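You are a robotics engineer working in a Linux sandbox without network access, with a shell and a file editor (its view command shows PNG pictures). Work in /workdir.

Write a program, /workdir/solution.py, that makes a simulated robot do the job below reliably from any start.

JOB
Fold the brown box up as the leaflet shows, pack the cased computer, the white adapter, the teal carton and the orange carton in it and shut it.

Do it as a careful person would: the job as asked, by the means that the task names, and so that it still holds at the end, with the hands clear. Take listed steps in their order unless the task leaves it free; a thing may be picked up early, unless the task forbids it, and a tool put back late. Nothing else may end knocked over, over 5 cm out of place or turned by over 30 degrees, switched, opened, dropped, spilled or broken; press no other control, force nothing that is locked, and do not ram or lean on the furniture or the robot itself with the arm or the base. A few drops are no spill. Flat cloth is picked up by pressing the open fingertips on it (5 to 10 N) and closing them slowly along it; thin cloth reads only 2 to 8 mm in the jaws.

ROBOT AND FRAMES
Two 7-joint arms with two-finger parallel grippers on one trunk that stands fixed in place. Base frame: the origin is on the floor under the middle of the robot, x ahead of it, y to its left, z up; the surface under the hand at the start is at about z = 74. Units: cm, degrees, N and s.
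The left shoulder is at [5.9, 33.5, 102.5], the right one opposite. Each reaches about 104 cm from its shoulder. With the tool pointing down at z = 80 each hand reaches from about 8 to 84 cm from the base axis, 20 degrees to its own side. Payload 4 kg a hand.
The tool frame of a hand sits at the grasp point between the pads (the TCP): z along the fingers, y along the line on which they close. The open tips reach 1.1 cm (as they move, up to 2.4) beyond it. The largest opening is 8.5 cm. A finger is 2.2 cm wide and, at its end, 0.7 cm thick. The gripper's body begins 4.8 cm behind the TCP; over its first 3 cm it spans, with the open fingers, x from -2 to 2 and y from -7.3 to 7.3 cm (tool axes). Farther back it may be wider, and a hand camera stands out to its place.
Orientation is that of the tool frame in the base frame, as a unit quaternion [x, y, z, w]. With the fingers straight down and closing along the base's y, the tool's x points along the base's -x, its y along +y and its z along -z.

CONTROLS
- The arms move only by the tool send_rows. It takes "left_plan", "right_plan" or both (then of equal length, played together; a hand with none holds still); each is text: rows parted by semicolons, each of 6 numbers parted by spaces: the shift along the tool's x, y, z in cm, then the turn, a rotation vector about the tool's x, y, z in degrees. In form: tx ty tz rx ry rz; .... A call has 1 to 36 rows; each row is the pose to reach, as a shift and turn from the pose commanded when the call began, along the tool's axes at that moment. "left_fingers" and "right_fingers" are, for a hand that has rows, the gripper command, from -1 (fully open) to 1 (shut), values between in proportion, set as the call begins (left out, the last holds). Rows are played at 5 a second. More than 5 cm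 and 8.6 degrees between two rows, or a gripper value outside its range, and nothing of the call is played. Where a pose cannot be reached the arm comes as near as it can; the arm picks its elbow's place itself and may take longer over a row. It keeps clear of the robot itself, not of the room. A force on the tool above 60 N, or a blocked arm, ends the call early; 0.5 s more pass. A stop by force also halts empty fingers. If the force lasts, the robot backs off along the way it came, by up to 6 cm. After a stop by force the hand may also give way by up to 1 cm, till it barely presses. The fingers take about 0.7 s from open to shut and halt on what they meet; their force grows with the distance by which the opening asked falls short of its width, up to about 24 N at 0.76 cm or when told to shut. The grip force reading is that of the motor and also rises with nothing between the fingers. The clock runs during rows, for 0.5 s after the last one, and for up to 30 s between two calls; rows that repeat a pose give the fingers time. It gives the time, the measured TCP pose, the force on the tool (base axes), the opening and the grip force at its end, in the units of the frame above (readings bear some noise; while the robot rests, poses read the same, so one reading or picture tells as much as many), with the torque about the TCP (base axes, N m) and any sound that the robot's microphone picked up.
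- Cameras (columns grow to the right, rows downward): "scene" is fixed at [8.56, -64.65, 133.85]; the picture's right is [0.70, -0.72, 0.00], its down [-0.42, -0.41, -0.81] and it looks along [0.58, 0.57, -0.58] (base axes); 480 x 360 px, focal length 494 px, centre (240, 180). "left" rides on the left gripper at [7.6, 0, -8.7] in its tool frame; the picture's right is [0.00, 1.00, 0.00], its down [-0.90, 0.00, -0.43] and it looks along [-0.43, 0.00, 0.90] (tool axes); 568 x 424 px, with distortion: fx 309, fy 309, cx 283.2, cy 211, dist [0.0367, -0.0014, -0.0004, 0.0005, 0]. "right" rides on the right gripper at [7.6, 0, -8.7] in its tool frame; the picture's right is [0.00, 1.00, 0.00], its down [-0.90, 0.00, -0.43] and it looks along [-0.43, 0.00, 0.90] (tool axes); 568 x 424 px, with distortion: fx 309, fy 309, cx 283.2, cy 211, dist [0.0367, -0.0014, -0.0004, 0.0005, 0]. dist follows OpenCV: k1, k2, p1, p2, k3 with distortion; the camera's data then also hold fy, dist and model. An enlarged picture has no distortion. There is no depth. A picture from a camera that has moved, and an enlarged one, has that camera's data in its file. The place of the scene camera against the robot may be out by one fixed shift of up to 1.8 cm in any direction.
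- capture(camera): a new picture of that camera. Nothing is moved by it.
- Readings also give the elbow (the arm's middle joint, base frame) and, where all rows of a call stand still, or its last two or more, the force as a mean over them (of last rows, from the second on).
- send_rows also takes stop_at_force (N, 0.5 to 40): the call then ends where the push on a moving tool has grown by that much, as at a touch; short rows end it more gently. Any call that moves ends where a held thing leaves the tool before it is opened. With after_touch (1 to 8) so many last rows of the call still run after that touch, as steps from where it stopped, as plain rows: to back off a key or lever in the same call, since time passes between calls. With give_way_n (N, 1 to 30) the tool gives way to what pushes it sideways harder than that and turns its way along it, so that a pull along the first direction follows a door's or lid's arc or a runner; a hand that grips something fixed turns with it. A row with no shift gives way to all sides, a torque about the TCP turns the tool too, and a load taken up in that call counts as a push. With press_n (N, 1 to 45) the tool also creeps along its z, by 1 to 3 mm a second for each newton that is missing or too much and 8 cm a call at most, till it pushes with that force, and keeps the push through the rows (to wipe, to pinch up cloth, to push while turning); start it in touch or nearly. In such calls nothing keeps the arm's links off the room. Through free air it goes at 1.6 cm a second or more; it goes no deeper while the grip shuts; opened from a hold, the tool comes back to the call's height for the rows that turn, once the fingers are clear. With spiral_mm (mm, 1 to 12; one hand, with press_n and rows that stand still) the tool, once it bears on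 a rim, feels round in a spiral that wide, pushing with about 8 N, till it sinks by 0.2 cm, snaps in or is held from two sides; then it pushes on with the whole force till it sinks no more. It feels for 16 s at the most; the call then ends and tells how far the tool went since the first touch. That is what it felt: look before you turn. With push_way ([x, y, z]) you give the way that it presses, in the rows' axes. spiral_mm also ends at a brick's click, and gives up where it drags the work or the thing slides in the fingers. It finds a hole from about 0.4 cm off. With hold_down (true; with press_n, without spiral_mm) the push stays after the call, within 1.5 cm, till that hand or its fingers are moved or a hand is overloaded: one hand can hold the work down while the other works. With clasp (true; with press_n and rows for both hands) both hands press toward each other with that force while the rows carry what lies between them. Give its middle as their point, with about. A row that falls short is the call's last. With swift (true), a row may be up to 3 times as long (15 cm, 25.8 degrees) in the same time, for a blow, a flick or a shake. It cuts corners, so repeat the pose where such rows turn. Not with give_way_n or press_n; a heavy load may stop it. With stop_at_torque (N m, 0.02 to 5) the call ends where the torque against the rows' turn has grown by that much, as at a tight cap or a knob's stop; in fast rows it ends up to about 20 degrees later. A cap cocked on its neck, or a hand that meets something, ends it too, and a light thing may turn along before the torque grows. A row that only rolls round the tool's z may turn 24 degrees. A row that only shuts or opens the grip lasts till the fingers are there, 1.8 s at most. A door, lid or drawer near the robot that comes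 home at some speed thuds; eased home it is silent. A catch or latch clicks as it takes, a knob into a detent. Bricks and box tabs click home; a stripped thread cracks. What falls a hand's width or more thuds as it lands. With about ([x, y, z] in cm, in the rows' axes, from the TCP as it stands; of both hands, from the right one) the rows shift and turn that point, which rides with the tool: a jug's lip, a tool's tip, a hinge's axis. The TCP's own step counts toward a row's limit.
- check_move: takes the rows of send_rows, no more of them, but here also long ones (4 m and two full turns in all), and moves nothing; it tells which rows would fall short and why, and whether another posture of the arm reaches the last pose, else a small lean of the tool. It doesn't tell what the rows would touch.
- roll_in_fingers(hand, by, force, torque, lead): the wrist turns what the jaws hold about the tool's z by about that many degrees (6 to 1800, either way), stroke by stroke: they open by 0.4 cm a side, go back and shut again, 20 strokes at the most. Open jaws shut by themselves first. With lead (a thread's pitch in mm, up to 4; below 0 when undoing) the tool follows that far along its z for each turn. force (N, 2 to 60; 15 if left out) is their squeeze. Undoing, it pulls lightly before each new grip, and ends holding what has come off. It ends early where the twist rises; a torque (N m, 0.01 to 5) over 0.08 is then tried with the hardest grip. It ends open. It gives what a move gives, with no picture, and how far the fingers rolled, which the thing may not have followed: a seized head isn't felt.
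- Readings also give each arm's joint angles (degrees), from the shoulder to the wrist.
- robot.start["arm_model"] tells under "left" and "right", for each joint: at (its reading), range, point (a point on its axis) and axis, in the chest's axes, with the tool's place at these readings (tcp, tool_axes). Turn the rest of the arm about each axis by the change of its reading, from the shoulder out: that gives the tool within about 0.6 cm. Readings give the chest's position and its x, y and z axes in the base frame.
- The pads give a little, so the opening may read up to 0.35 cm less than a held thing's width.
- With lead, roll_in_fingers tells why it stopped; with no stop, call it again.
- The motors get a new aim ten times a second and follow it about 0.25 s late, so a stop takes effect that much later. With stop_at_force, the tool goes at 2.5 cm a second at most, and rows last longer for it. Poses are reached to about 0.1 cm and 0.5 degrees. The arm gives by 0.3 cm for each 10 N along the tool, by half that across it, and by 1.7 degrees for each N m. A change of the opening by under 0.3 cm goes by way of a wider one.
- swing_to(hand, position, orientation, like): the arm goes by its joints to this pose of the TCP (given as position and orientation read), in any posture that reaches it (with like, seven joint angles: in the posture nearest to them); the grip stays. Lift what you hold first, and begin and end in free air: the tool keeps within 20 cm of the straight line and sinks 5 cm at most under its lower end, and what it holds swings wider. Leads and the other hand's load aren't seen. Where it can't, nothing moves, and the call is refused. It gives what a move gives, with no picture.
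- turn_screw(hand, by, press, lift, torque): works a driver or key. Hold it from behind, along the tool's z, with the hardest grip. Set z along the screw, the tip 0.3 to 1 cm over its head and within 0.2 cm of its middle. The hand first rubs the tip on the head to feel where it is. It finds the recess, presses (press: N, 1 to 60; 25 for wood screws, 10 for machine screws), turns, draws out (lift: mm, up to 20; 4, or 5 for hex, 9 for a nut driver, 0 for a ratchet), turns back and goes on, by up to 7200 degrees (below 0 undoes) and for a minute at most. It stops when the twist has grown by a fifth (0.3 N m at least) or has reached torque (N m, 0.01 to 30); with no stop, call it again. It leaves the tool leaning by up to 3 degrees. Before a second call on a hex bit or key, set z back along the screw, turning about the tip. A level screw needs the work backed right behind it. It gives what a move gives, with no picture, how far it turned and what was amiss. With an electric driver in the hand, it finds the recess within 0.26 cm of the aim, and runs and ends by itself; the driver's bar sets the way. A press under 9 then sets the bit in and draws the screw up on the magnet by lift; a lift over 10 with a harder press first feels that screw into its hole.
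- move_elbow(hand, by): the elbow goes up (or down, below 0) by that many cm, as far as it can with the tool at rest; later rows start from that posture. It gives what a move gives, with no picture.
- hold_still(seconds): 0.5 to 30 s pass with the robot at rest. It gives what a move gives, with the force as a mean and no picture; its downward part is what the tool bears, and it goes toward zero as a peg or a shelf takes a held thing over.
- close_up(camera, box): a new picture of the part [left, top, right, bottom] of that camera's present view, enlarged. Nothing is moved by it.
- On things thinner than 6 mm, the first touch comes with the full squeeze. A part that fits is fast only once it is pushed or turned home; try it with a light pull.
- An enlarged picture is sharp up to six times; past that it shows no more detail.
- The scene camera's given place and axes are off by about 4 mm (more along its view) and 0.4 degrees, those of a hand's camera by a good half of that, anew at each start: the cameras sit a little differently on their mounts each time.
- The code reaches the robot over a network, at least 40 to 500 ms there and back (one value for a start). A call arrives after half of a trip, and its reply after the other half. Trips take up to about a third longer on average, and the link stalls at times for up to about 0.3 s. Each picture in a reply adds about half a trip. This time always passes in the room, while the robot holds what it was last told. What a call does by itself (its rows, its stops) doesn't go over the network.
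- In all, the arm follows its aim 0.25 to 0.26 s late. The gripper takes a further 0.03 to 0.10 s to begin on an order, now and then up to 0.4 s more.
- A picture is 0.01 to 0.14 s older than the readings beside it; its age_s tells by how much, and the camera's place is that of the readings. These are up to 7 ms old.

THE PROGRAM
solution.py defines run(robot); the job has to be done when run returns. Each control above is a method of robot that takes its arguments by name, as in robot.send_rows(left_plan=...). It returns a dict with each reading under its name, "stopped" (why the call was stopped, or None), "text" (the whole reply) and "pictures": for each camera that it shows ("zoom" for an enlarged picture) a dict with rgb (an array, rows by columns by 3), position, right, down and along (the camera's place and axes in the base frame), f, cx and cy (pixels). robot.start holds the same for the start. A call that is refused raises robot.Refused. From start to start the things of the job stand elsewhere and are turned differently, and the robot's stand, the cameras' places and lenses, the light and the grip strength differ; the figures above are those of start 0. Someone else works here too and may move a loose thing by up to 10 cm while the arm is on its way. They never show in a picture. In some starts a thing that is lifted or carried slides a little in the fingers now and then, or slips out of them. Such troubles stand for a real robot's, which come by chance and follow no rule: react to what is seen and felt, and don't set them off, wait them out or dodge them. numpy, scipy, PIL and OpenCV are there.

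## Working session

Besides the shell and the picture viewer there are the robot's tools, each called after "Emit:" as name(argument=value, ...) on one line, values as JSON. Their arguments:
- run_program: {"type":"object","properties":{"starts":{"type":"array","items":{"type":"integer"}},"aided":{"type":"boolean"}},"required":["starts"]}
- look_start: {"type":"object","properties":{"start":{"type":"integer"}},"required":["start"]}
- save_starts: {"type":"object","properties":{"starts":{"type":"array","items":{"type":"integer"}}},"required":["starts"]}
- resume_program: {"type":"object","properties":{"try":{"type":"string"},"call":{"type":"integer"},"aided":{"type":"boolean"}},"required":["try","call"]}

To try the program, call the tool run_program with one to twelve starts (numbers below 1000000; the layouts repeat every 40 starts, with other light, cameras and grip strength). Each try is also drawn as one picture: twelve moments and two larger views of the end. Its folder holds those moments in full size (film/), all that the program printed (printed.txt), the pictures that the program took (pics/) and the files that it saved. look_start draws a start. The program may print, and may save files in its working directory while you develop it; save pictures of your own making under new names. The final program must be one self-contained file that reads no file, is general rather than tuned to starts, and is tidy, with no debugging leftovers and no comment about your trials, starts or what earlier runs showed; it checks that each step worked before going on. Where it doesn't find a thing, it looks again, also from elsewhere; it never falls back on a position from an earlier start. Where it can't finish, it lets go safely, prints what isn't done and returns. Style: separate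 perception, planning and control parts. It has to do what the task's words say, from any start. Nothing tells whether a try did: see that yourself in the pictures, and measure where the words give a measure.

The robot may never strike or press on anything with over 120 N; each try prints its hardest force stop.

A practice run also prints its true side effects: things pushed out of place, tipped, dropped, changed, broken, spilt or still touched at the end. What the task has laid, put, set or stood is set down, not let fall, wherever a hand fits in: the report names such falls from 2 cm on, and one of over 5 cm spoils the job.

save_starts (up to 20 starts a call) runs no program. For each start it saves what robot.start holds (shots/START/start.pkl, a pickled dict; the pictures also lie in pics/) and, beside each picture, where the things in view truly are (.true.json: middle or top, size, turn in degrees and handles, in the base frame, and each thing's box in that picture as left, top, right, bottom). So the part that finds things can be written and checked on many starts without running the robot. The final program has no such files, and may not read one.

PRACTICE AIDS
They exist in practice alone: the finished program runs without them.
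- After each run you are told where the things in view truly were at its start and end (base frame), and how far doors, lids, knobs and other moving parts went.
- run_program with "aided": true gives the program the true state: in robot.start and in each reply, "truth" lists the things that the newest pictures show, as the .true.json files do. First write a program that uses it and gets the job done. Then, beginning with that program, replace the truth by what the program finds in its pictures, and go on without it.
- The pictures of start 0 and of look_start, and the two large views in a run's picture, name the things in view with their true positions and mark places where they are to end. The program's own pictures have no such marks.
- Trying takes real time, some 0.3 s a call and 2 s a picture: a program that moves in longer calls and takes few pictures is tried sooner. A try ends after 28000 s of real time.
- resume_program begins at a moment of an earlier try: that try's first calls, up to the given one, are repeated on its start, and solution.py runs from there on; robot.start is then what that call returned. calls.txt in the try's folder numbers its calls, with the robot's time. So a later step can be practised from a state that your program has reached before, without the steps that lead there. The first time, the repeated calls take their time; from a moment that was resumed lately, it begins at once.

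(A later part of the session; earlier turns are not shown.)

```bash
cd /workdir && cat src/d_ctl.py src/z_dbg.py mk.py dev/tr.sh
```

```text
# ======================================================================================
# Control
# ======================================================================================

class Slipped(Trouble):
    """What a hand held has left its fingers."""


class FellShort(Trouble):
    """An arm could not get to a pose."""


class Rig:
    """Moves the hands through poses given in the room, and reads them."""

    def __init__(self, robot):
        self.robot = robot
        self.reply = robot.start
        self.aim = {hand: self.pose(hand) for hand in HANDS}
        self.cameras = {hand: Camera() for hand in HANDS}
        self.holding = set()         # hands that have to keep up their push through other moves

    def call(self, name, **arguments):
        try:
            reply = getattr(self.robot, name)(**arguments)
        except self.robot.Refused as refusal:
            raise Trouble(f'{name} was refused: {refusal}') from refusal
        if 'left_position' in reply:
            self.reply = reply
        return reply

    def pose(self, hand):
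        return (np.array(self.reply[hand + '_position'], float),
                Rotation.from_quat(self.reply[hand + '_orientation']).as_matrix())

    def point(self, hand, part=TIP):
        position, axes = self.pose(hand)
        return position + axes @ part

    def force(self, hand):
        return np.array(self.reply.get(hand + '_mean force', self.reply[hand + '_ft_force']), float)

    def opening(self, hand):
        return float(np.clip(self.reply[hand + '_opening'], 0, OPEN))

    def trim(self, hand):
        """Count further moves from where the free hand really is, which takes out its standing error."""
        self.aim[hand] = self.pose(hand)

    def look(self, hand):
        return View(self.call('capture', camera=hand)['pictures'][hand], self.cameras[hand])

    def swing(self, hand, pose):
        self.call('swing_to', hand=hand, position=pose[0].tolist(), like=POSTURE[hand],
                  orientation=Rotation.from_matrix(pose[1]).as_quat().tolist())
        self.trim(hand)

    def unwind(self, hand):
        """High over the table: if the arm has turned its elbow or wrist over, swing it back."""
        joints = self.reply[hand + '_joint angles']
        if abs(joints[0]) > 80 or abs(joints[2]) > 120 or min(joints[1], joints[5]) < -5:
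            with suppress(Trouble):
                self.swing(hand, self.aim[hand])

    def rows(self, paths, step):
        """Each hand's path, cut into equally many steps that are short enough to be played."""
        rows = {hand: [self.aim[hand]] for hand in paths}
        for index in range(max(map(len, paths.values()))):
            legs = {hand: (rows[hand][-1], path[min(index, len(path) - 1)]) for hand, path in paths.items()}
            count = max(max(np.linalg.norm(b[0] - a[0]) / step,
                            np.degrees(Rotation.from_matrix(a[1].T @ b[1]).magnitude()) / 8.3)
                        for a, b in legs.values())
            count = max(1, int(np.ceil(count)))
            for hand, (a, b) in legs.items():
                rows[hand] += [blend(a, b, (i + 1) / count) for i in range(count)]
        return [dict(zip(rows, row)) for row in zip(*rows.values())][1:]

    def plan_text(self, hand, rows):
        position, axes = self.aim[hand]
        steps = [np.r_[(row[hand][0] - position) @ axes,
                       np.degrees(Rotation.from_matrix(axes.T @ row[hand][1]).as_rotvec())] for row in rows]
        return '; '.join(' '.join(f'{value:.3f}' for value in step) for step in steps)

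    def play(self, paths, openings=None, step=4.5, touch=None, carrying=False):
        """Run the paths of one or both hands. False if a touch of `touch` newtons ended them."""
        paths = {**{hand: [self.aim[hand]] for hand in self.holding}, **paths}
        rows = self.rows(paths, step)
        for row in rows:
            if gap_between(*[hand_balls(row.get(hand, self.aim[hand]), self.opening(hand)) for hand in HANDS]) < -1:
                raise Trouble('the hands would meet')
        options = {hand + '_fingers': 1 - 2 * opening / OPEN for hand, opening in (openings or {}).items()}
        if touch:
            options['stop_at_force'] = touch
        for _ in range(12):
            plans = {hand + '_plan': self.plan_text(hand, rows[:36]) for hand in paths}
            reply = self.call('send_rows', **plans, **options)
            why = reply['stopped'] or ('out of reach' if 'out of reach' in reply['text'] else None)
            if why is None:
                self.aim.update(rows[:36][-1])
                rows = rows[36:]
                if not rows:
                    return True
                continue
            for hand in paths:
                self.trim(hand)
            if touch and 'as was asked' in why:
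                return False
            row = min(int(re.search(r'row (\d+)|$', reply['text']).group(1) or 1), len(rows))
            if why == 'out of reach':
                if max(np.linalg.norm(rows[row - 1][hand][0] - self.aim[hand][0]) for hand in paths) > 1:
                    raise FellShort('an arm fell short of a pose')
                if row == len(rows):
                    return True
            elif 'left the tool' not in why:
                raise Trouble(f'a move ended early: {why}')
            elif carrying:
                raise Slipped('a thing slipped out of the fingers')
            else:                    # card that slides off a pad is taken for a lost thing; the move goes on
                row = max(0, row - 2)
            rows = self.rows({hand: [later[hand] for later in rows[row:]] for hand in paths}, step)
        raise Trouble('a move was stopped again and again')

    def move(self, hand, path, opening=None, rest=0, **options):
        """Move one hand along a pose or a list of them, then keep the last for `rest` seconds."""
        path = path if isinstance(path, list) else [path]
        openings = None if opening is None else {hand: opening}
        return self.play({hand: path + path[-1:] * round(rest * 5)}, openings, **options)

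    def approach(self, hand, path, opening=None):
        """Move to a pose just short of contact, and come to rest there exactly."""
        self.move(hand, path, opening, rest=0.4)
        self.trim(hand)

    def grip(self, hand, opening):
        self.move(hand, self.aim[hand], opening, rest=0.4)
        return self.opening(hand)

    def press(self, hand, pose, force):
        """Hold something down with the shut fingertips, which touch it at `pose`."""
        self.approach(hand, [raised(pose, height) for height in (5, 3, 1.6, 1.2)], 0)
        self.move(hand, [raised(pose, height) for height in (0.6, 0.2, -0.1, -0.3, -0.5)], rest=0.4)
        for wanted in (0.65 * force, force, force, force, force):
            felt = self.force(hand)
            if felt[2] > 0.9 * force and np.hypot(*felt[:2]) < 4:
                break
            position, axes = self.aim[hand]
            give = np.clip((felt - UP * wanted) / (16, 16, 22), -0.9, 0.9)
            self.move(hand, (position + give, axes), rest=0.4)
        self.holding.add(hand)
        if self.force(hand)[2] < 0.6 * force:
            raise Trouble('there is nothing under the fingers to hold down')

    def lift(self, hand, height):
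        """Take off any push, then raise the fingertips straight up to this height over the table."""
        self.holding.discard(hand)
        here = self.pose(hand)
        rise = max(0.7, TABLE + height - self.point(hand)[2])
        self.move(hand, [blend(self.aim[hand], here, 0.5), here, raised(here, 0.7), raised(here, rise)], rest=0.2)
        self.trim(hand)


# ---------------- development only ----------------
import inspect, pickle, base64, traceback
np.set_printoptions(precision=1, suppress=True, linewidth=250)
_D = dict(n=0, T={}, seen={}, job=None, log=[])
_AB={'right side':'RS','left side':'LS','right front ear':'RFE','left front ear':'LFE','right back ear':'RBE','left back ear':'LBE','front wall':'FW','wall top':'WT','inner wall':'IW','back wall':'BW','lid':'LID','right lid wing':'RW','left lid wing':'LW','lid flap':'LF'}
_STD=('clock','position','orientation','ft_force','torque','opening','grasp_force','joint angles','elbow','z of','axes','mean force','pressing with','stops so far')
def _log(*a):
    with open('trace.txt','a') as f: f.write(' '.join(str(x) for x in a)+'\n')
def _where():
    st=[f.function for f in inspect.stack(0)][::-1]
    st=[x for x in st[st.index('run')+1:] if x not in ('run','play','call','_call','move','_where','<listcomp>','go','w','<genexpr>','_w')]
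    return '.'.join(st[-3:])
def _truebox():
    b=_D['T'].get('brown box'); return b and Frame(*b['centre'][:2],b['yaw'])
def _note(o):
    t=o.get('truth'); out=[]
    if not t: return ''
    if isinstance(t,dict): t=t.get('things',t)
    for x in t:
        n=x['name']; _D['T'][n]=x; k=_AB.get(n[10:])
        if k and abs(x['now']-_D['seen'].get(k,0))>1.9: out.append(f"{k}{x['now']:.0f}"); _D['seen'][k]=x['now']
        if n=='brown box' or n in [i.name for i in ITEMS]:
            v=np.array([*x['centre'],x['yaw']%360/5,x.get('tilt',0)/5])
            if np.abs(v-_D['seen'].get(n,0)).max()>0.25: out.append(f"{n.split()[1 if n[0] in 'bcw' else 0][:4]}{x['centre']}{x['yaw']:.0f}t{x.get('tilt')}".replace(' ','')); _D['seen'][n]=v
    return ' '.join(out)
_call0=Rig.call
def _call(self,name,**k):
    _D['n']+=1
    try: o=_call0(self,name,**k)
    except Trouble as e: _log(_D['n'],_where(),e); raise
    ch=_note(o); B=_D['job'].box or ROOM; s=''
    if name!='capture':
        for h in HANDS:
            if h+'_plan' in k or k.get('hand')==h:
                if h in self.holding: s+=f' {h[0]}hold{self.force(h)[2]:.0f}'; continue
                s+=f" {h[0].upper()} {B.local(self.point(h))} F{np.round(self.force(h)@B.axes).astype(int)} o{self.opening(h):.2f}"
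                q=np.array(o[h+'_joint angles'])
                if (np.abs(q)>np.array([75,120,110,140,165,110,165])).any() or min(q[1],q[5])<3: s+=f' Q{np.round(q).astype(int)}'
        for l in o['text'].split('\n'):
            if not any(l.split(':')[0].endswith(w) for w in _STD): s+=' |'+l[:160]
    if name!='capture' or ch: _log(_D['n'],f"t{self.reply['clock']:.0f}",_where(),' '.join(s.split()).replace('[ ','['),ch)
    for fn,cam in SNAP.items():
        if name=='send_rows' and fn in _where(): _call(self,'capture',camera=cam)
    return o
Rig.call=_call
def _wrap(name,show):
    f0=globals()[name]
    def w(*a,**k):
        r=f0(*a,**k); _log('   ',name,show(r,*a,**k)); return r
    globals()[name]=w
def _f2(v): return ' '.join(f'{x:.2f}' for x in v)
def _showbox(r,views,frame,shape,*a,**k):
    if r is None: return 'NONE'
    E=[card_edges(v,r,shape,3) for v in views]; t=_truebox()
    return f"{_f2(r.state)} moved {_f2(frame.offset_to(r))} n {sum(len(e.points) for e in E)}/{sum(e.expected for e in E)}"+(f" ERR {_f2(t.offset_to(r))}" if t else '')
def _showitem(r,view,item,*a,**k):
    t=_D['T'].get(item.name)
    if r.frame is None: return item.name+' none'
    return f"{item.name} {r.score:.2f} {_f2(r.frame.state)}"+(f" ERR {_f2([*(r.frame.origin[:2]-t['centre'][:2]),wrap(r.frame.yaw-t['yaw'],180)])}" if t else '')
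_wrap('fit_box',_showbox); _wrap('find_item',_showitem); _wrap('card_share',lambda r,*a:f'{r:.2f}')
_wrap('folding_place',lambda r,mat,p:f'{r.state} {np.array(mat)}')
_init0=Job.__init__
def _init(self,robot):
    _init0(self,robot); _D['job']=self; _log(_note(robot.start))
    if RESUME:
        d=min((pickle.loads(base64.b64decode(r)) for r in RESUME),key=lambda d:sum(np.linalg.norm(d['aim'][h][0]-self.rig.pose(h)[0]) for h in HANDS)); _D['n']=d['n']; self.mat=Mat(*d['mat']); self.box=Frame(*d['box'])
        self.shape=globals()[d['shape']]; self.places={ITEMS[i]:Frame(*v) for i,v in d['places'].items()}; self.rig.holding=set(d['holding']); self.pin=d.get('pin')
        for h in HANDS: c=self.rig.cameras[h]; c.gain,c.mount=np.float32(d['cam'][h][0]),np.array(d['cam'][h][1]); self.rig.aim[h]=tuple(np.array(x) for x in d['aim'][h])
Job.__init__=_init
STEPS=['line_up','fold_sides','fold_ears','raise_front','lock_front','pack','centre_tray','fold_back','fold_wings','raise_lid','shut']
def _stage(name):
    f0=getattr(Job,name)
    def _w(self):
        if not STEPS.index(FIRST)<=STEPS.index(name)<=STEPS.index(LAST): return
        if self.box:
            d=dict(n=_D['n'],mat=[float(v) for v in self.mat],box=self.box.state.tolist(),shape=[k for k,v in globals().items() if v is self.shape][0],places={ITEMS.index(i):p.state.tolist() for i,p in self.places.items()},holding=list(self.rig.holding),pin=self.pin,
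                cam={h:(c.gain.tolist(),c.mount.tolist()) for h,c in self.rig.cameras.items()},aim={h:[x.tolist() for x in self.rig.aim[h]] for h in HANDS})
            open(f'state_{name}.txt','w').write(f"{_D['n']} "+base64.b64encode(pickle.dumps(d)).decode())
        _log('=====',name,*[np.round(self.rig.reply[h+'_joint angles']).astype(int) for h in HANDS])
        try: return f0(self)
        except Trouble as e: _log('TROUBLE',e); raise
        except Exception: _log(traceback.format_exc()); raise
    setattr(Job,name,_w)
for _n in STEPS: _stage(_n)
"""mk.py final | mk.py dev [LAST] | mk.py resume RUN FIRST [LAST]"""
import os,sys,glob,py_compile
a=sys.argv[1:]; s=''.join(open(f).read() for f in sorted(glob.glob('/workdir/src/[a-e]_*.py')))
if a[0]!='final':
    res,first,last='','line_up','shut'
    if a[0]=='dev' and a[1:]: last=a[1]
    if a[0]=='resume':
        first=a[2]; last=a[3] if a[3:] else last
        res=[]
        for r in a[1].split(','):
            n,x=open(f'/workdir/runs/{r}/state_{first}.txt').read().split(); print(r,'call',n); res.append(x)
    s+=f'\nRESUME,FIRST,LAST={res!r},{first!r},{last!r}\nSNAP={dict(x.split(":") for x in os.environ.get("SNAP","").split())}\n'+open('/workdir/src/z_dbg.py').read()
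open('/workdir/solution.py','w').write(s); py_compile.compile('/workdir/solution.py',doraise=True); exec(s,{'__name__':'x'}); print(len(s.split('\n')),'lines')
#!/bin/bash
# tr.sh RUN FROM TO [width]
awk -v a="===== $2" -v b="===== $3" 'index($0,a){p=1} index($0,b){p=0} p' /workdir/runs/$1/trace.txt | grep -v 'look *$' | sed 's/|stopped in row \([0-9]*\).*left the tool; the commanded pose is now the measured one\.\?/|LEFT\1/; s/lock_front\.//; s/into_tray\.//; s/^\([0-9]*\) t[0-9]* /\1 /; s/\. /.0 /g' | cut -c1-${4:-150}
```

```bash
cd /workdir && ls -d runs/060* && dev/tr.sh 060_start33 shut zzz 170 | head -90
```

```text
runs/060_start1
runs/060_start13
runs/060_start22
runs/060_start23
runs/060_start27
runs/060_start28
runs/060_start33
runs/060_start34
runs/060_start36
runs/060_start9
===== shut [  -2   71  -68   62   34   62 -119] [-40  26 -14 113 -29  62  44]
436 shut.measure_front L [4.2 -7.8 13.6] F[0 0 0] o8.50 
    fit_box 55.42 -6.64 179.17 moved 0.14 -0.08 0.15 n 97/129 ERR 0.02 -0.14 0.17
438 shut.tuck_lid.approach L [0.1 -9.5 2.7] F[0 0 0] o0.00 
439 shut.tuck_lid L [0.0 -8.2 2.8] F[0 0 0] o0.00 
440 shut.tuck_lid.approach R [-0.3 18.9 8.7] F[0 0 0] o0.01 
441 shut.tuck_lid R [0.3 0.8 6.9] F[0 1 1] o0.01 LID69 BW91
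442 shut.tuck_lid.approach L [0.1 -8.5 9.9] F[0 0 0] o0.00 RBE90 LBE90
443 shut.tuck_lid L [-0.2 -7.8 7.7] F[0 0 2] o0.00 LF54 LID71
444 shut.tuck_lid R [0.2 8.1 2.4] F[0 0 0] o0.01 
445 shut.tuck_lid L [-0.3 -7.2 7.2] F[-1 -3 1] o0.00 LF62 BW85 LID78
446 shut.tuck_lid L [-0.2 -6.7 6.5] F[-2 -6 2] o0.00 oran[59.2,-3.5,75.4]179t0 LF83
447 shut.tuck_lid L [-0.4 -6.4 6.0 ] F[-1 -10 3] o0.00 box[55.5,-7.1,74.1]179t0 comp[58.9,-9.4,75.6]-1t0 adap[50.6,-10.3,75.5]0t0 teal[51.2,-4.5,75.5]179t0 oran[59.4,-3.9
448 shut.tuck_lid L [-0.4 -6.3 5.8] F[2 -12 11] o0.00 LF88
449 shut.tuck_lid L [-0.5 -6.4 5.2] F[1 -14 14] o0.00 
450 shut.tuck_lid L [-0.3 -8.6 6.7] F[-1 1 0] o0.00 box[55.3,-6.6,74.1]179t0 comp[58.8,-9.0,75.6]-1t0 adap[50.5,-10.0,75.5]0t0 teal[51.1,-4.2,75.5]180t0 oran[59.2,-3.4,75
451 shut.tuck_lid L [-0.2 -5.1 10.0 ] F[0 -3 2] o0.00 comp[58.8,-8.8,75.6]0t0 LF94 BW79 LID61
452 shut.tuck_lid L [-0.1 -5.0 4.8] F[1 -2 2] o0.00 box[55.4,-6.0,74.1]179t0 comp[58.8,-8.4,75.6]-1t0 adap[50.5,-9.3,75.5]0t0 teal[51.1,-3.5,75.5]179t0 oran[59.2,-2.8,75.
453 shut.tuck_lid L [-0.1 -5.0 4.4] F[-1 -2 2] o0.00 LF108
454 shut.tuck_lid L [-0.2 -5.0 8.8] F[0 1 0] o0.00 box[55.4,-5.6,74.1]179t0 comp[58.8,-8.1,75.6]-1t0 adap[50.5,-9.0,75.5]0t0 teal[51.1,-3.1,75.5]179t0 oran[59.3,-2.4,75.4
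455 shut.tuck_lid R [0.0 24.2 5.5] F[1 0 0] o0.01 LID46
456 shut.tuck_lid L [-0.3 -19.9 16.0 ] F[-1 0 0] o0.00 BW50 LBE85 RBE86
457 shut.lid_is_down R [0.1 13.8 17.3] F[0 0 0] o0.01 
    fit_box NONE
    card_share 0.00
    card_share 0.00
459 shut R [8.2 28.9 15.9] F[0 0 0] o0.01 
460 shut.measure_front L [4.1 -7.8 13.9] F[0 0 0] o8.50 
    fit_box 55.40 -5.68 179.06 moved -0.01 0.96 -0.10 n 86/109 ERR 0.00 -0.08 0.06
462 shut.tuck_lid.approach L [-0.4 -9.4 2.9] F[0 0 0] o0.01 
463 shut.tuck_lid L [0.0 -8.4 2.8] F[0 0 0] o0.01 
464 shut.tuck_lid.approach R [0.2 18.7 8.9] F[0 0 0] o0.01 
465 shut.tuck_lid R [0.0 0.8 6.6] F[-1 0 1] o0.01 LID77 BW86 LW93
466 shut.tuck_lid.approach L [0.3 -8.3 9.8] F[0 0 0] o0.01 RBE89 LBE89
467 shut.tuck_lid L [0.0 -7.9 7.7] F[0 0 0] o0.01 
468 shut.tuck_lid R [-0.0 8.2 2.2] F[0 2 1] o0.01 LF65 LID70
469 shut.tuck_lid L [-0.0 -7.4 7.1] F[-2 -1 1] o0.01 LF80
470 shut.tuck_lid L [-0.0 -6.8 6.6] F[2 0 1] o0.01 LF91
471 shut.tuck_lid L [-0.2 -6.3 5.9] F[0 -4 1] o0.01 adap[50.6,-8.9,75.5]-1t0 LF105 BW84 LID74
472 shut.tuck_lid L [-0.2 -6.2 5.3] F[1 -4 1] o0.01 LF110 LID76
473 shut.tuck_lid L [-0.2 -6.3 4.6] F[0 -4 2] o0.01 LID79
474 shut.tuck_lid L [-0.1 -8.9 6.8] F[0 0 0] o0.01 box[55.4,-4.4,74.1]179t0 comp[58.8,-6.9,75.6]-1t0 adap[50.5,-7.8,75.5]-1t0 teal[51.2,-1.9,75.5]179t0 oran[59.3,-1.3,75.
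475 shut.tuck_lid L [-0.1 -5.5 9.7] F[-1 1 0] o0.01 LF63
476 shut.tuck_lid L [-0.1 -5.2 4.7] F[-1 -1 0] o0.01 
477 shut.tuck_lid L [-0.1 -5.2 4.2] F[0 0 0] o0.01 
478 shut.tuck_lid L [-0.2 -5.4 8.8] F[1 1 1] o0.01 
479 shut.tuck_lid R [0.1 24.6 5.4] F[0 0 1] o0.01 
480 shut.tuck_lid L [-0.1 -20.1 15.9] F[0 0 0] o0.01 BW50 LBE86
481 shut.lid_is_down R [0.1 13.6 16.8] F[0 0 0] o0.01 RBE86
    fit_box NONE
    card_share 0.00
    card_share 0.00
483 shut R [8.2 28.9 15.5] F[1 0 0] o0.01 
484 shut.measure_front L [4.1 -8.4 13.7] F[0 0 0] o8.50 
    fit_box 55.43 -4.49 178.68 moved 0.03 1.19 -0.39 n 80/109 ERR 0.03 -0.09 -0.32
486 shut.tuck_lid.approach L [-0.1 -9.5 3.0 ] F[0 0 0] o0.00 
487 shut.tuck_lid L [-0.1 -8.4 2.8] F[-1 0 0] o0.00 
488 shut.tuck_lid.approach R [-0.1 18.7 8.2] F[0 0 0] o0.01 
489 shut.tuck_lid R [0.0 0.6 7.1] F[0 1 1] o0.01 LID74 BW86
490 shut.tuck_lid.approach L [-0.0 -8.6 9.6] F[0 1 0] o0.00 LBE89 RBE89
491 shut.tuck_lid L [0.1 -7.8 7.8] F[0 0 1] o0.00 
492 shut.tuck_lid R [0.0 8.1 2.6] F[1 0 0] o0.01 box[55.4,-2.6,74.1]178t0 comp[58.8,-5.3,75.6]-2t0 adap[50.5,-6.0,75.5]-1t0 teal[51.2,-0.1,75.5]178t0 oran[59.3,0.4,75.4]1
493 shut.tuck_lid L [0.1 -7.3 7.1] F[0 0 -1] o0.00 
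494 shut.tuck_lid L [0.0 -6.5 6.6] F[0 1 0] o0.00 
495 shut.tuck_lid L [0.1 -5.9 6.1] F[0 0 -2] o0.00 
496 shut.tuck_lid L [0.1 -5.7 5.3] F[0 0 -1] o0.00 
497 shut.tuck_lid L [0.1 -5.9 4.6] F[0 -1 0] o0.00 
498 shut.tuck_lid L [0.0 -8.7 6.9] F[0 0 0] o0.00 
499 shut.tuck_lid L [0.2 -5.4 9.8] F[0 0 0] o0.00 
500 shut.tuck_lid L [0.2 -5.2 4.8] F[0 -1 0] o0.00 
501 shut.tuck_lid L [0.1 -5.2 4.3] F[0 0 0] o0.00 
502 shut.tuck_lid L [0.2 -5.2 8.9] F[0 0 -1] o0.00 
503 shut.tuck_lid R [-0.0 24.7 5.9] F[1 1 0] o0.01 
504 shut.tuck_lid L [-0.2 -20.0 15.8] F[-1 0 0] o0.00 BW50
505 shut.lid_is_down R [0.1 14.0 17.2] F[0 0 0] o0.01 
    fit_box NONE
    card_share 0.00
    card_share 0.00
507 shut R [8.2 28.9 16.1] F[0 0 0] o0.01 
508 shut.measure_front L [4.1 -8.0 13.8] F[0 0 0] o8.50 
    fit_box NONE
510 shut.measure_front L [7.1 -12.0 13.9] F[1 0 0] o8.50 
    fit_box NONE
512 shut.measure_front L [1.3 -10.1 13.8] F[-1 1 0] o8.50 
    fit_box 55.37 -3.85 178.13 moved -0.07 0.64 -0.54 n 36/129 ERR -0.03 -1.25 0.13
514 shut.tuck_lid.approach L [0.1 -9.3 2.8] F[-1 0 -1] o0.00 
515 shut.tuck_lid L [-0.1 -8.3 2.9] F[0 -1 0] o0.00 box[55.5,-3.5,74.1]178t0 comp[58.8,-6.1,75.6]-2t0 adap[50.5,-6.8,75.5]-1t0 teal[51.2,-1.0,75.5]178t0 oran[59.4,-0.5,75
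516 shut.tuck_lid.approach R [0.2 18.9 8.6] F[0 0 0] o0.01 
517 shut.tuck_lid R [-0.0 0.8 7.2] F[1 1 1] o0.01 LID74 BW84 LW95
518 shut.tuck_lid.approach L [0.0 -8.6 10.2] F[0 0 0] o0.00 RBE89 LBE89
```

```bash
cd /workdir && dev/tr.sh 060_start22 shut zzz 170 | head -60; echo; dev/tr.sh 060_start9 shut zzz 170 | head -40
```

```text
===== shut [ 25  49  -1  77 -40  54 -77] [-51  24 -18 117 -24  62  48]
402 shut.measure_front L [4.2 -8.1 14.0 ] F[0 0 0] o8.50 
    fit_box 49.91 -8.47 180.18 moved 0.02 -0.02 -0.03 n 72/129 ERR -0.09 0.03 0.18
404 shut.tuck_lid.approach L [-0.2 -9.3 3.1] F[0 0 0] o0.03 
405 shut.tuck_lid L [0.0 -8.4 2.8] F[0 0 0] o0.03 
406 shut.tuck_lid.approach R [-0.1 18.9 8.7] F[-1 0 0] o0.00 
407 shut.tuck_lid R [0.0 0.8 7.0 ] F[0 1 1] o0.00 box[50.0,-8.0,74.1]-180t0 adap[45.5,-11.2,75.5]-180t0 teal[46.0,-5.5,75.5]0t0 oran[53.9,-4.9,75.4]-180t0 LID68 BW91
408 shut.tuck_lid.approach L [0.3 -8.7 9.7] F[0 0 0] o0.03 RBE90 LBE90
409 shut.tuck_lid L [-0.2 -7.8 7.8] F[-2 0 1] o0.03 LF54 LID72 BW88
410 shut.tuck_lid R [0.1 8.2 2.4] F[0 -1 0] o0.00 
411 shut.tuck_lid L [-0.2 -7.3 7.0 ] F[-1 -2 2] o0.03 box[50.0,-8.3,74.1]-180t0 adap[45.5,-11.5,75.5]-180t0 teal[46.0,-5.8,75.5]0t0 oran[54.0,-5.2,75.4]-180t0 LF62 BW85 L
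412 shut.tuck_lid L [-0.2 -6.7 6.6] F[0 -5 2] o0.03 LF80
413 shut.tuck_lid L [-0.3 -6.4 6.1] F[0 -10 3] o0.03 box[50.1,-8.8,74.1]-180t0 comp[53.9,-10.9,75.6]0t0 adap[45.6,-12.0,75.5]-180t0 teal[46.1,-6.2,75.5]0t0 oran[54.1,-5.6
414 shut.tuck_lid L [-0.4 -6.4 5.7] F[1 -12 7] o0.03 LID81
415 shut.tuck_lid L [-0.5 -6.4 5.3] F[2 -15 14] o0.03 LF87
416 shut.tuck_lid L [-0.1 -8.7 6.7] F[1 0 0] o0.03 box[50.0,-8.4,74.1]-180t0 comp[53.8,-10.5,75.6]0t0 adap[45.5,-11.6,75.5]-179t0 teal[46.0,-5.8,75.5]0t0 oran[54.0,-5.2,7
417 shut.tuck_lid L [-0.0 -5.2 9.8] F[0 0 0] o0.03 box[50.0,-7.1,74.1]180t0 comp[53.8,-9.3,75.6]0t0 adap[45.5,-10.3,75.5]-180t0 teal[46.0,-4.5,75.5]0t0 oran[54.0,-4.0,75.
418 shut.tuck_lid L [-0.1 -5.1 4.7] F[0 -1 0] o0.03 
419 shut.tuck_lid L [-0.1 -5.1 4.2] F[0 0 0] o0.03 
420 shut.tuck_lid L [-0.2 -5.0 8.9] F[0 0 0] o0.03 
421 shut.tuck_lid R [0.0 24.6 5.4] F[-1 0 -1] o0.00 
422 shut.tuck_lid L [-0.1 -20.2 16.0 ] F[0 0 0] o0.03 BW50 LBE85
423 shut.lid_is_down R [0.0 13.8 17.1] F[0 0 0] o0.00 RBE85
    fit_box NONE
    card_share 0.00
    card_share 0.00
425 shut R [8.1 29.0 15.8] F[0 0 0] o0.00 
426 shut.measure_front L [4.2 -8.0 13.9] F[0 0 0] o8.50 
    fit_box 49.80 -10.09 179.26 moved -0.11 -1.62 -0.91 n 34/129 ERR -0.20 -2.99 -0.74
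428 shut.tuck_lid.approach L [-0.3 -9.6 4.6] F[5 -7 35] o0.00 WT86 FW91 IW93
429 shut.tuck_lid L [-0.7 -8.7 4.7] F[0 -2 5] o0.00 |stopped in row 2 (left hand): the force on the tool passed its limit at 70 N (the readings are from after the stop); 
TROUBLE a move ended early: stopped in row 2 (left hand): the force on the tool passed its limit at 70 N (the readings are from after the stop); the commanded pose is now
430 let_go.release.grip R [7.5 27.5 15.8] F[0 0 0] o1.51 
431 let_go.release.grip L [-0.7 -8.6 4.8] F[0 1 3] o1.55 
432 let_go.<lambda>.lift R [7.7 27.5 20.0 ] F[-1 0 0] o1.51 
433 let_go.<lambda>.lift L [-0.7 -8.6 19.8] F[-1 0 0] o1.46 

===== shut [ 26  49   1  76 -41  56 -75] [-49  23 -17 119 -26  62  48]
387 shut.measure_front L [4.1 -8.1 13.8] F[0 0 0] o8.50 
    fit_box 50.33 -8.62 181.10 moved 0.15 -0.65 1.91 n 57/129 ERR 0.33 -0.02 0.10
389 shut.tuck_lid.approach L [-0.1 -9.4 2.8] F[0 0 0] o0.00 
390 shut.tuck_lid L [-0.0 -8.3 2.8] F[0 0 0] o0.00 
391 shut.tuck_lid.approach R [0.0 18.8 8.6] F[0 0 0] o0.01 LID3
392 shut.tuck_lid R [0.0 0.8 7.2] F[0 0 1] o0.01 box[50.1,-8.3,74.1]-179t0 comp[53.6,-10.3,75.6]-179t0 adap[45.5,-11.6,75.5]-179t0 teal[45.9,-5.7,75.5]1t0 oran[54.3,-5.0,
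393 shut.tuck_lid.approach L [0.0 -8.6 10.0 ] F[0 1 0] o0.00 LBE90 RBE90
394 shut.tuck_lid L [-0.1 -7.9 7.7] F[0 -1 1] o0.00 LF57 LID71 BW88
395 shut.tuck_lid R [0.0 8.1 2.5] F[0 0 1] o0.01 
396 shut.tuck_lid L [-0.1 -7.3 7.0 ] F[0 -3 1] o0.00 LF68 BW85 LID77
397 shut.tuck_lid L [-0.2 -6.8 6.5] F[1 -5 1] o0.00 LF85
398 shut.tuck_lid L [-0.2 -6.4 5.9] F[-1 -8 3] o0.00 box[50.2,-8.7,74.1]-179t0 comp[53.7,-10.8,75.6]-179t0 adap[45.6,-12.1,75.5]-179t0 teal[46.0,-6.1,75.5]1t0 oran[54.4,-
399 shut.tuck_lid L [-0.3 -6.3 5.1] F[1 -10 3] o0.00 LF106 LID82
400 shut.tuck_lid L [-0.3 -6.4 4.6] F[0 -10 4] o0.00 
401 shut.tuck_lid L [-0.1 -8.6 6.7] F[0 0 0] o0.00 comp[53.6,-10.5,75.6]-179t0 adap[45.5,-11.8,75.5]-179t0 teal[45.9,-5.8,75.5]1t0 oran[54.3,-5.2,75.4]1t0 LF90
402 shut.tuck_lid L [-0.1 -5.2 9.7] F[1 0 1] o0.00 box[50.1,-8.4,74.1]-179t0
403 shut.tuck_lid L [-0.1 -5.3 4.8] F[-1 -1 2] o0.00 BW87 LF87 LID92
404 shut.tuck_lid L [-0.1 -5.2 4.2] F[0 0 2] o0.00 LF85 LID95
405 shut.tuck_lid L [-0.1 -5.1 8.7] F[0 -1 0] o0.00 
406 shut.tuck_lid R [-0.1 24.5 5.6] F[0 0 0] o0.01 
407 shut.tuck_lid L [-0.0 -20.0 16.] F[1 1 1] o0.00 
408 shut.lid_is_down R [0.0 13.8 17.4] F[0 0 0] o0.01 
    fit_box 50.16 -8.18 181.21 moved -0.18 0.44 0.10 n 90/192 ERR 0.06 0.22 0.21
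    card_share 0.00
    card_share 0.95
410 let_go.release.grip R [-0.1 14.2 17.4] F[0 0 0] o1.47 
411 let_go.release.grip L [-0.3 -19.6 16.0 ] F[0 0 0] o1.47 
412 let_go.<lambda>.lift R [-0.2 14.2 20.0 ] F[-1 0 0] o1.47 
413 let_go.<lambda>.lift L [-0.2 -19.6 20.0 ] F[0 -1 0] o1.47 
```

```bash
cd /workdir && cat src/b_see.py
```

```text
# ======================================================================================
# Perception
# ======================================================================================

MAT_TONE = np.array([0.76, 1.0, 0.88], np.float32)      # the green mat under white light
# The hand's own open fingers in its picture: one of them, as (right, down) per unit of depth.
OWN_FINGER = np.array([(0.31, 0.12), (0.46, 0.12), (0.68, 0.32), (1.0, 0.42), (1.0, 0.8),
                       (0.55, 0.8), (0.52, 0.55), (0.38, 0.5), (0.31, 0.3)])

Mat = namedtuple('Mat', 'near far left right')
Edges = namedtuple('Edges', 'view points normals pixels expected')
Sighting = namedtuple('Sighting', 'frame score')


def sample(image, pixels):
    """The image's values at an array of shape (rows, columns, 2) of pixel places."""
    pixels = pixels.astype(np.float32)
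    return cv2.remap(image, pixels[..., 0], pixels[..., 1], cv2.INTER_LINEAR,
                     borderMode=cv2.BORDER_REPLICATE)


def shades(tone):
    """Lightness, and how much redder and bluer than green a colour is."""
    total = tone.sum(-1) + 0.06
    return total / 3, (tone[..., 0] - tone[..., 1]) / total, (tone[..., 2] - tone[..., 1]) / total


def has_colour(tone, ranges):
    return np.all([(low <= v) & (v <= high) for v, (low, high) in zip(shades(tone), ranges)], 0)


class Camera:
    """What has been learned of one hand's camera: its colour cast and its error of mounting."""

    def __init__(self):
        self.gain = None
        self.mount = np.zeros(6)     # a shift and a turn, in the camera's own axes

    def balance(self, rgb):
        if self.gain is None:
            red, green, blue = np.moveaxis(rgb, -1, 0)
            mat = (green > 1.12 * red) & (green < 1.9 * red) & (green > 1.03 * blue) & (green > 50)
            if mat.mean() < 0.02:
                return rgb / 150
            self.gain = MAT_TONE / np.median(rgb[mat], 0)
        return rgb * self.gain


class View:
    """One picture, and the mapping from the room into it."""

    def __init__(self, picture, camera):
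        self.camera = camera
        self.tone = camera.balance(cv2.GaussianBlur(picture['rgb'].astype(np.float32), (0, 0), 0.7))
        self.position = np.array(picture['position'], float)
        self.axes = np.array([picture[key] for key in ('right', 'down', 'along')], float).T
        self.focal = np.array([picture['f'], picture.get('fy') or picture['f']])
        self.centre = np.array([picture['cx'], picture['cy']])
        self.lens = np.zeros(5) if picture.get('dist') is None else picture['dist']

    def project(self, points, mount=None):
        mount = self.camera.mount if mount is None else mount
        seen = (points - self.position) @ self.axes - mount[:3]
        seen = seen @ Rotation.from_rotvec(np.radians(mount[3:])).as_matrix()
        x, y = (np.clip(seen[..., i] / np.maximum(seen[..., 2], 0.1), -3, 3) for i in (0, 1))
        k1, k2, p1, p2, k3 = self.lens
        r2 = np.minimum(x * x + y * y, 2)
        scale = 1 + r2 * (k1 + r2 * (k2 + r2 * k3))
        bent = (x * scale + 2 * p1 * x * y + p2 * (r2 + 2 * x * x),
                y * scale + 2 * p2 * x * y + p1 * (r2 + 2 * y * y))
        return np.stack(bent, -1) * self.focal + self.centre

    def shows(self, pixels, margin=2):
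        size = np.array(self.tone.shape[1::-1]) - 1
        return np.all((pixels >= margin) & (pixels <= size - margin), -1)

    def clear_of_fingers(self, pixels):
        mask = np.ones(self.tone.shape[:2], np.float32)
        for side in (1, -1):
            cv2.fillPoly(mask, [np.int32(OWN_FINGER * (side, 1) * self.focal + self.centre)], 0)
        return self.shows(pixels) & (sample(mask, pixels) > 0.5)


class Plan:
    """A level grid over a part of the table; its rows run along x and its columns along y."""

    def __init__(self, x_range, y_range, height, cell):
        self.cell = cell
        x, y = np.meshgrid(np.arange(*x_range, cell), np.arange(*y_range, cell), indexing='ij')
        self.points = np.stack([x, y, np.full_like(x, TABLE + height)], -1)

    def picture(self, view):
        """The colours that the view shows on the grid, and where in the picture they lie."""
        pixels = view.project(self.points)
        return sample(view.tone, pixels) * view.shows(pixels)[..., None], pixels

    def stencil(self, polygons, yaw, radius):
        """The polygons, turned by `yaw`, as a mask around the middle of a square of cells."""
        half = int(radius / self.cell)
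        mask = np.zeros((2 * half + 1,) * 2, np.uint8)
        for polygon in polygons:
            cells = (polygon @ turn(UP, yaw).T)[:, 1::-1] / self.cell + half
            cv2.fillConvexPoly(mask, cv2.convexHull(np.int32(np.round(cells * 16))), 1, shift=4)
        return mask.astype(np.float32)


def correlate(image, kernel):
    return cv2.filter2D(image.astype(np.float32), -1, kernel, borderType=cv2.BORDER_CONSTANT)


def find_mat(views):
    plan = Plan((20, 110), (-85, 65), 0, 0.5)
    green = np.any([has_colour(plan.picture(view)[0], GREEN) for view in views], 0)
    green = cv2.morphologyEx(green.astype(np.uint8), cv2.MORPH_OPEN, np.ones((4, 4)))
    if green.sum() < 2000:
        return None
    (near, right), (far, left) = np.percentile(plan.points[green > 0][:, :2], (0.2, 99.8), 0)
    return Mat(near, far, left, right)


def search_box(views, shape, last=None):
    """Where the box roughly lies, anywhere in the views; it can't have turned far since `last`."""
    plan = Plan((15, 110), (-85, 55), CARD, 0.7)
    votes = 0
    for view in views:
        tone = plan.picture(view)[0]
        light, red, _ = shades(tone)
        votes = votes + has_colour(tone, BROWN) * 1.0 - ((red < 0.03) & (light > 0.4))
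    best = (0.5, None)
    for yaw in range(0, 360, 3) if last is None else last.yaw + np.arange(-45, 46, 3):
        inside = plan.stencil(shape.solids, yaw, 33)
        around = (cv2.dilate(inside, np.ones((7, 7))) - inside) * (1 - plan.stencil(shape.unsure, yaw, 33))
        score = correlate(np.sign(votes), inside - around) / inside.sum()
        if score.max() > best[0]:
            best = (score.max(), Frame(*plan.points.reshape(-1, 3)[score.argmax(), :2], yaw))
    return best[1]


def outline(view, frame, shape):
    """Points of the box's outline in this view (box frame), and their outward ways in the picture."""
    covered = np.zeros(view.tone.shape[:2], np.float32)
    points, normals = [], []
    for index, solid in enumerate(shape.solids + shape.unsure):
        pixels = view.project(frame.world(solid))
        hull = cv2.convexHull(pixels.astype(np.float32), returnPoints=False)[:, 0]
        cv2.fillConvexPoly(covered, np.int32(np.round(pixels[hull] * 16)), 1, shift=4)
        if index >= len(shape.solids):
            continue
        for a, b in zip(hull, np.roll(hull, -1)):
            count = int(np.linalg.norm(solid[b] - solid[a]) / 0.4)
            along = pixels[b] - pixels[a]
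            for share in (np.arange(count) + 0.5) / max(count, 1):
                points.append(solid[a] + share * (solid[b] - solid[a]))
                normals.append(np.array([along[1], -along[0]]) / (np.linalg.norm(along) + 1e-9))
    points, normals = np.array(points), np.array(normals)
    pixels = view.project(frame.world(points))
    beyond = pixels[:, None] + normals[:, None] * np.array([2.0, 4.0, 6.0])[:, None]
    free = (sample(covered, beyond).max(1) < 0.5) & view.shows(pixels, 7)
    return points[free], normals[free]


def card_edges(view, frame, shape, window):
    """Where card gives way to mat or table, within `window` pixels of the expected outline."""
    points, normals = outline(view, frame, shape)
    if not len(points):
        return Edges(view, points, normals, normals, 0)
    gap = 7                                               # half pixels to either side of an edge
    steps = np.arange(-2 * window - gap, 2 * window + gap + 1) / 2
    pixels = view.project(frame.world(points))
    light, red, blue = shades(sample(view.tone, pixels[:, None] + normals[:, None] * steps[:, None]))
    warmth = 2 * red - blue
    inner, outer = warmth[:, :-2 * gap], warmth[:, 2 * gap:]
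    fits = (inner > 0.17) & (outer < 0.08) & (light[:, 2 * gap:] > 0.25) & (light[:, :-2 * gap] > 0.2)
    middle = (inner + outer) / 2
    before, after = warmth[:, gap:-gap] - middle, warmth[:, gap + 1:1 - gap] - middle
    place = steps[gap:-gap] + 0.5 * before / np.maximum(before - after, 1e-6)
    slack = np.where(fits & (before >= 0) & (after < 0), np.abs(place), np.inf)
    found = np.isfinite(slack.min(1))
    shift = place[np.arange(len(points)), slack.argmin(1)]
    return Edges(view, points[found], normals[found], (pixels + normals * shift[:, None])[found], len(points))


def edge_errors(edges, frame, mount=None):
    return ((edges.view.project(frame.world(edges.points), mount) - edges.pixels) * edges.normals).sum(1)


def fit_box(views, frame, shape, pin=None, calibrate=False):
    """The box frame that lays the shape's outline on the views, or None if they don't show it.

    `pin` is a point of the box that a finger holds down, and so has hardly moved.
    With `calibrate`, the mounting errors of the cameras are worked out along with the frame.
    """
    anchor, firmness = ((0, 0, 0), 0.3) if pin is None else (pin, 12)
    anchored = frame.world(anchor)
    cameras = list(dict.fromkeys(view.camera for view in views)) if calibrate else []
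    mounts = np.array([camera.mount for camera in cameras]).reshape(-1, 6)
    spread = np.array([0.15, 0.15, 0.25, 0.2, 0.2, 0.2])
    for window in (14, 8, 4, 3):
        found = [card_edges(view, frame, shape, window) for view in views]
        if sum(len(edges.points) for edges in found) < 25:
            return None

        def errors(values):
            tried = dict(zip(cameras, values[3:].reshape(-1, 6)))
            moved = frame.moved(values[:3])
            misses = np.concatenate([edge_errors(edges, moved, tried.get(edges.view.camera)) for edges in found])
            damped = misses / (1 + (5 * misses / window) ** 2) ** 0.45
            return np.r_[damped, firmness * (moved.world(anchor) - anchored), 0.1 * values[2],
                         1.5 * (values[3:].reshape(-1, 6) / spread).ravel()]

        values = least_squares(errors, np.r_[0, 0, 0, mounts.ravel()], max_nfev=25).x
        frame, mounts = frame.moved(values[:3]), values[3:].reshape(-1, 6)
        for camera, mount in zip(cameras, mounts):
            camera.mount = mount
    close = sum((np.abs(edge_errors(edges, frame)) < 1.5).sum() for edges in found)
    return frame if close > max(20, 0.2 * sum(edges.expected for edges in found)) else None


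def card_share(view, frame, points):
    """The share of these points (box frame) at which the view shows card."""
    pixels = view.project(frame.world(points))[None]
    return (has_colour(sample(view.tone, pixels), BROWN) & view.shows(pixels)).mean()


def item_edges(view, item, frame):
    """Points on the edges of a thing that face the camera, and their cross ways in the picture."""
    corners = cuboid(item.size)
    eye = frame.local(view.position)
    shares = np.linspace(0.15, 0.85, 12)[:, None]
    points, ways = [], []
    for i in range(4):
        along = corners[(i + 1) % 4] - corners[i]
        faces_camera = (eye - corners[i]) @ np.cross(along, UP) > 0.15 * eye[2] * np.linalg.norm(along)
        for start in [corners[i + 4]] + [corners[i]] * int(faces_camera):
            points.append(start + shares * along)
            ends = view.project(frame.world([start, start + along]))
            way = (ends[1] - ends[0]) / np.linalg.norm(ends[1] - ends[0])
            ways.append(np.tile((way[1], -way[0]), (len(shares), 1)))
    return np.concatenate(points), np.concatenate(ways)


def fit_item(view, item, frame, floor=0.0):
    """Lay the thing's edges on the view, from a rough place."""
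    logs = np.log(view.tone + 0.08)
    grid = np.stack(np.meshgrid(*[np.linspace(-1, 1, 7)] * 3), -1).reshape(-1, 3)
    for span, half_gap in ((0.9, 2.5), (0.3, 1.5), (0.1, 1.5)):
        points, ways = item_edges(view, item, frame)
        states = frame.state + grid * span * (1, 1, 12)
        cos, sin = cosd(states[:, 2:]), sind(states[:, 2:])
        pixels = view.project(np.stack(np.broadcast_arrays(
            states[:, :1] + cos * points[:, 0] - sin * points[:, 1],
            states[:, 1:2] + sin * points[:, 0] + cos * points[:, 1], TABLE + floor + points[:, 2]), -1))
        seen = view.clear_of_fingers(pixels[len(grid) // 2][None])[0]
        if seen.mean() < 0.45:
            return Sighting(frame, 0.1)
        contrast = np.linalg.norm(sample(logs, pixels + ways * half_gap) - sample(logs, pixels - ways * half_gap), axis=-1)
        scores = (contrast / (contrast + 0.3))[:, seen].mean(1) * np.sqrt(seen.mean())
        frame = Frame(*states[scores.argmax()])
    return Sighting(frame, scores.max())


def find_item(view, item, x_range, y_range, floor=0.0):
    """The likeliest place of the thing within these bounds, and how well it fits (0 if nowhere)."""
    plan = Plan(np.add(x_range, (-6, 6)), np.add(y_range, (-6, 6)), floor + item.size[2], 0.25)
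    tone, pixels = plan.picture(view)
    seen = view.clear_of_fingers(pixels)
    coloured = np.any([has_colour(tone, colour) for colour in item.colours], 0) & seen
    logs = np.log(cv2.GaussianBlur(tone, (0, 0), 0.8) + 0.08)
    slopes = np.gradient(logs, axis=(0, 1))
    half = np.array(item.size[:2]) / 2
    best, yaws = np.zeros(seen.shape), np.zeros(seen.shape)
    for yaw in range(0, 180, 10):
        top = plan.stencil([block(half[0] - 0.2, 0.2 - half[1], half[1] - 0.2)], yaw, 6)
        fill = correlate(coloured, top / top.sum())
        sides = []
        for axis in (0, 1):
            way = level(yaw + 90 * axis)
            slope = np.linalg.norm(slopes[0] * way[0] + slopes[1] * way[1], axis=-1)
            slope = np.where(seen, slope / (slope + 0.1), 0.15)
            strip = block(0.2, -0.7 * half[1 - axis], 0.7 * half[1 - axis]) + X * half[axis]
            for sign in (1, -1):
                side = plan.stencil([strip * sign], yaw + 90 * axis, 6)
                sides.append(correlate(slope, side / side.sum()))
        score = np.clip((fill - 0.4) / 0.3, 0, 1) * (np.mean(sides, 0) + np.min(sides, 0)) / 2
        yaws[score > best] = yaw
        best = np.maximum(best, score)
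    margin = int(6 / plan.cell)
    inner = np.s_[margin:-margin, margin:-margin]
    place = np.unravel_index(best[inner].argmax(), best[inner].shape)
    if best[inner][place] < 0.22:
        return Sighting(None, 0.0)
    rough = plan.points[inner][place]
    return max((fit_item(view, item, Frame(rough[0], rough[1], yaws[inner][place] + quarter), floor)
                for quarter in (0, 90)), key=lambda sighting: sighting.score)
```

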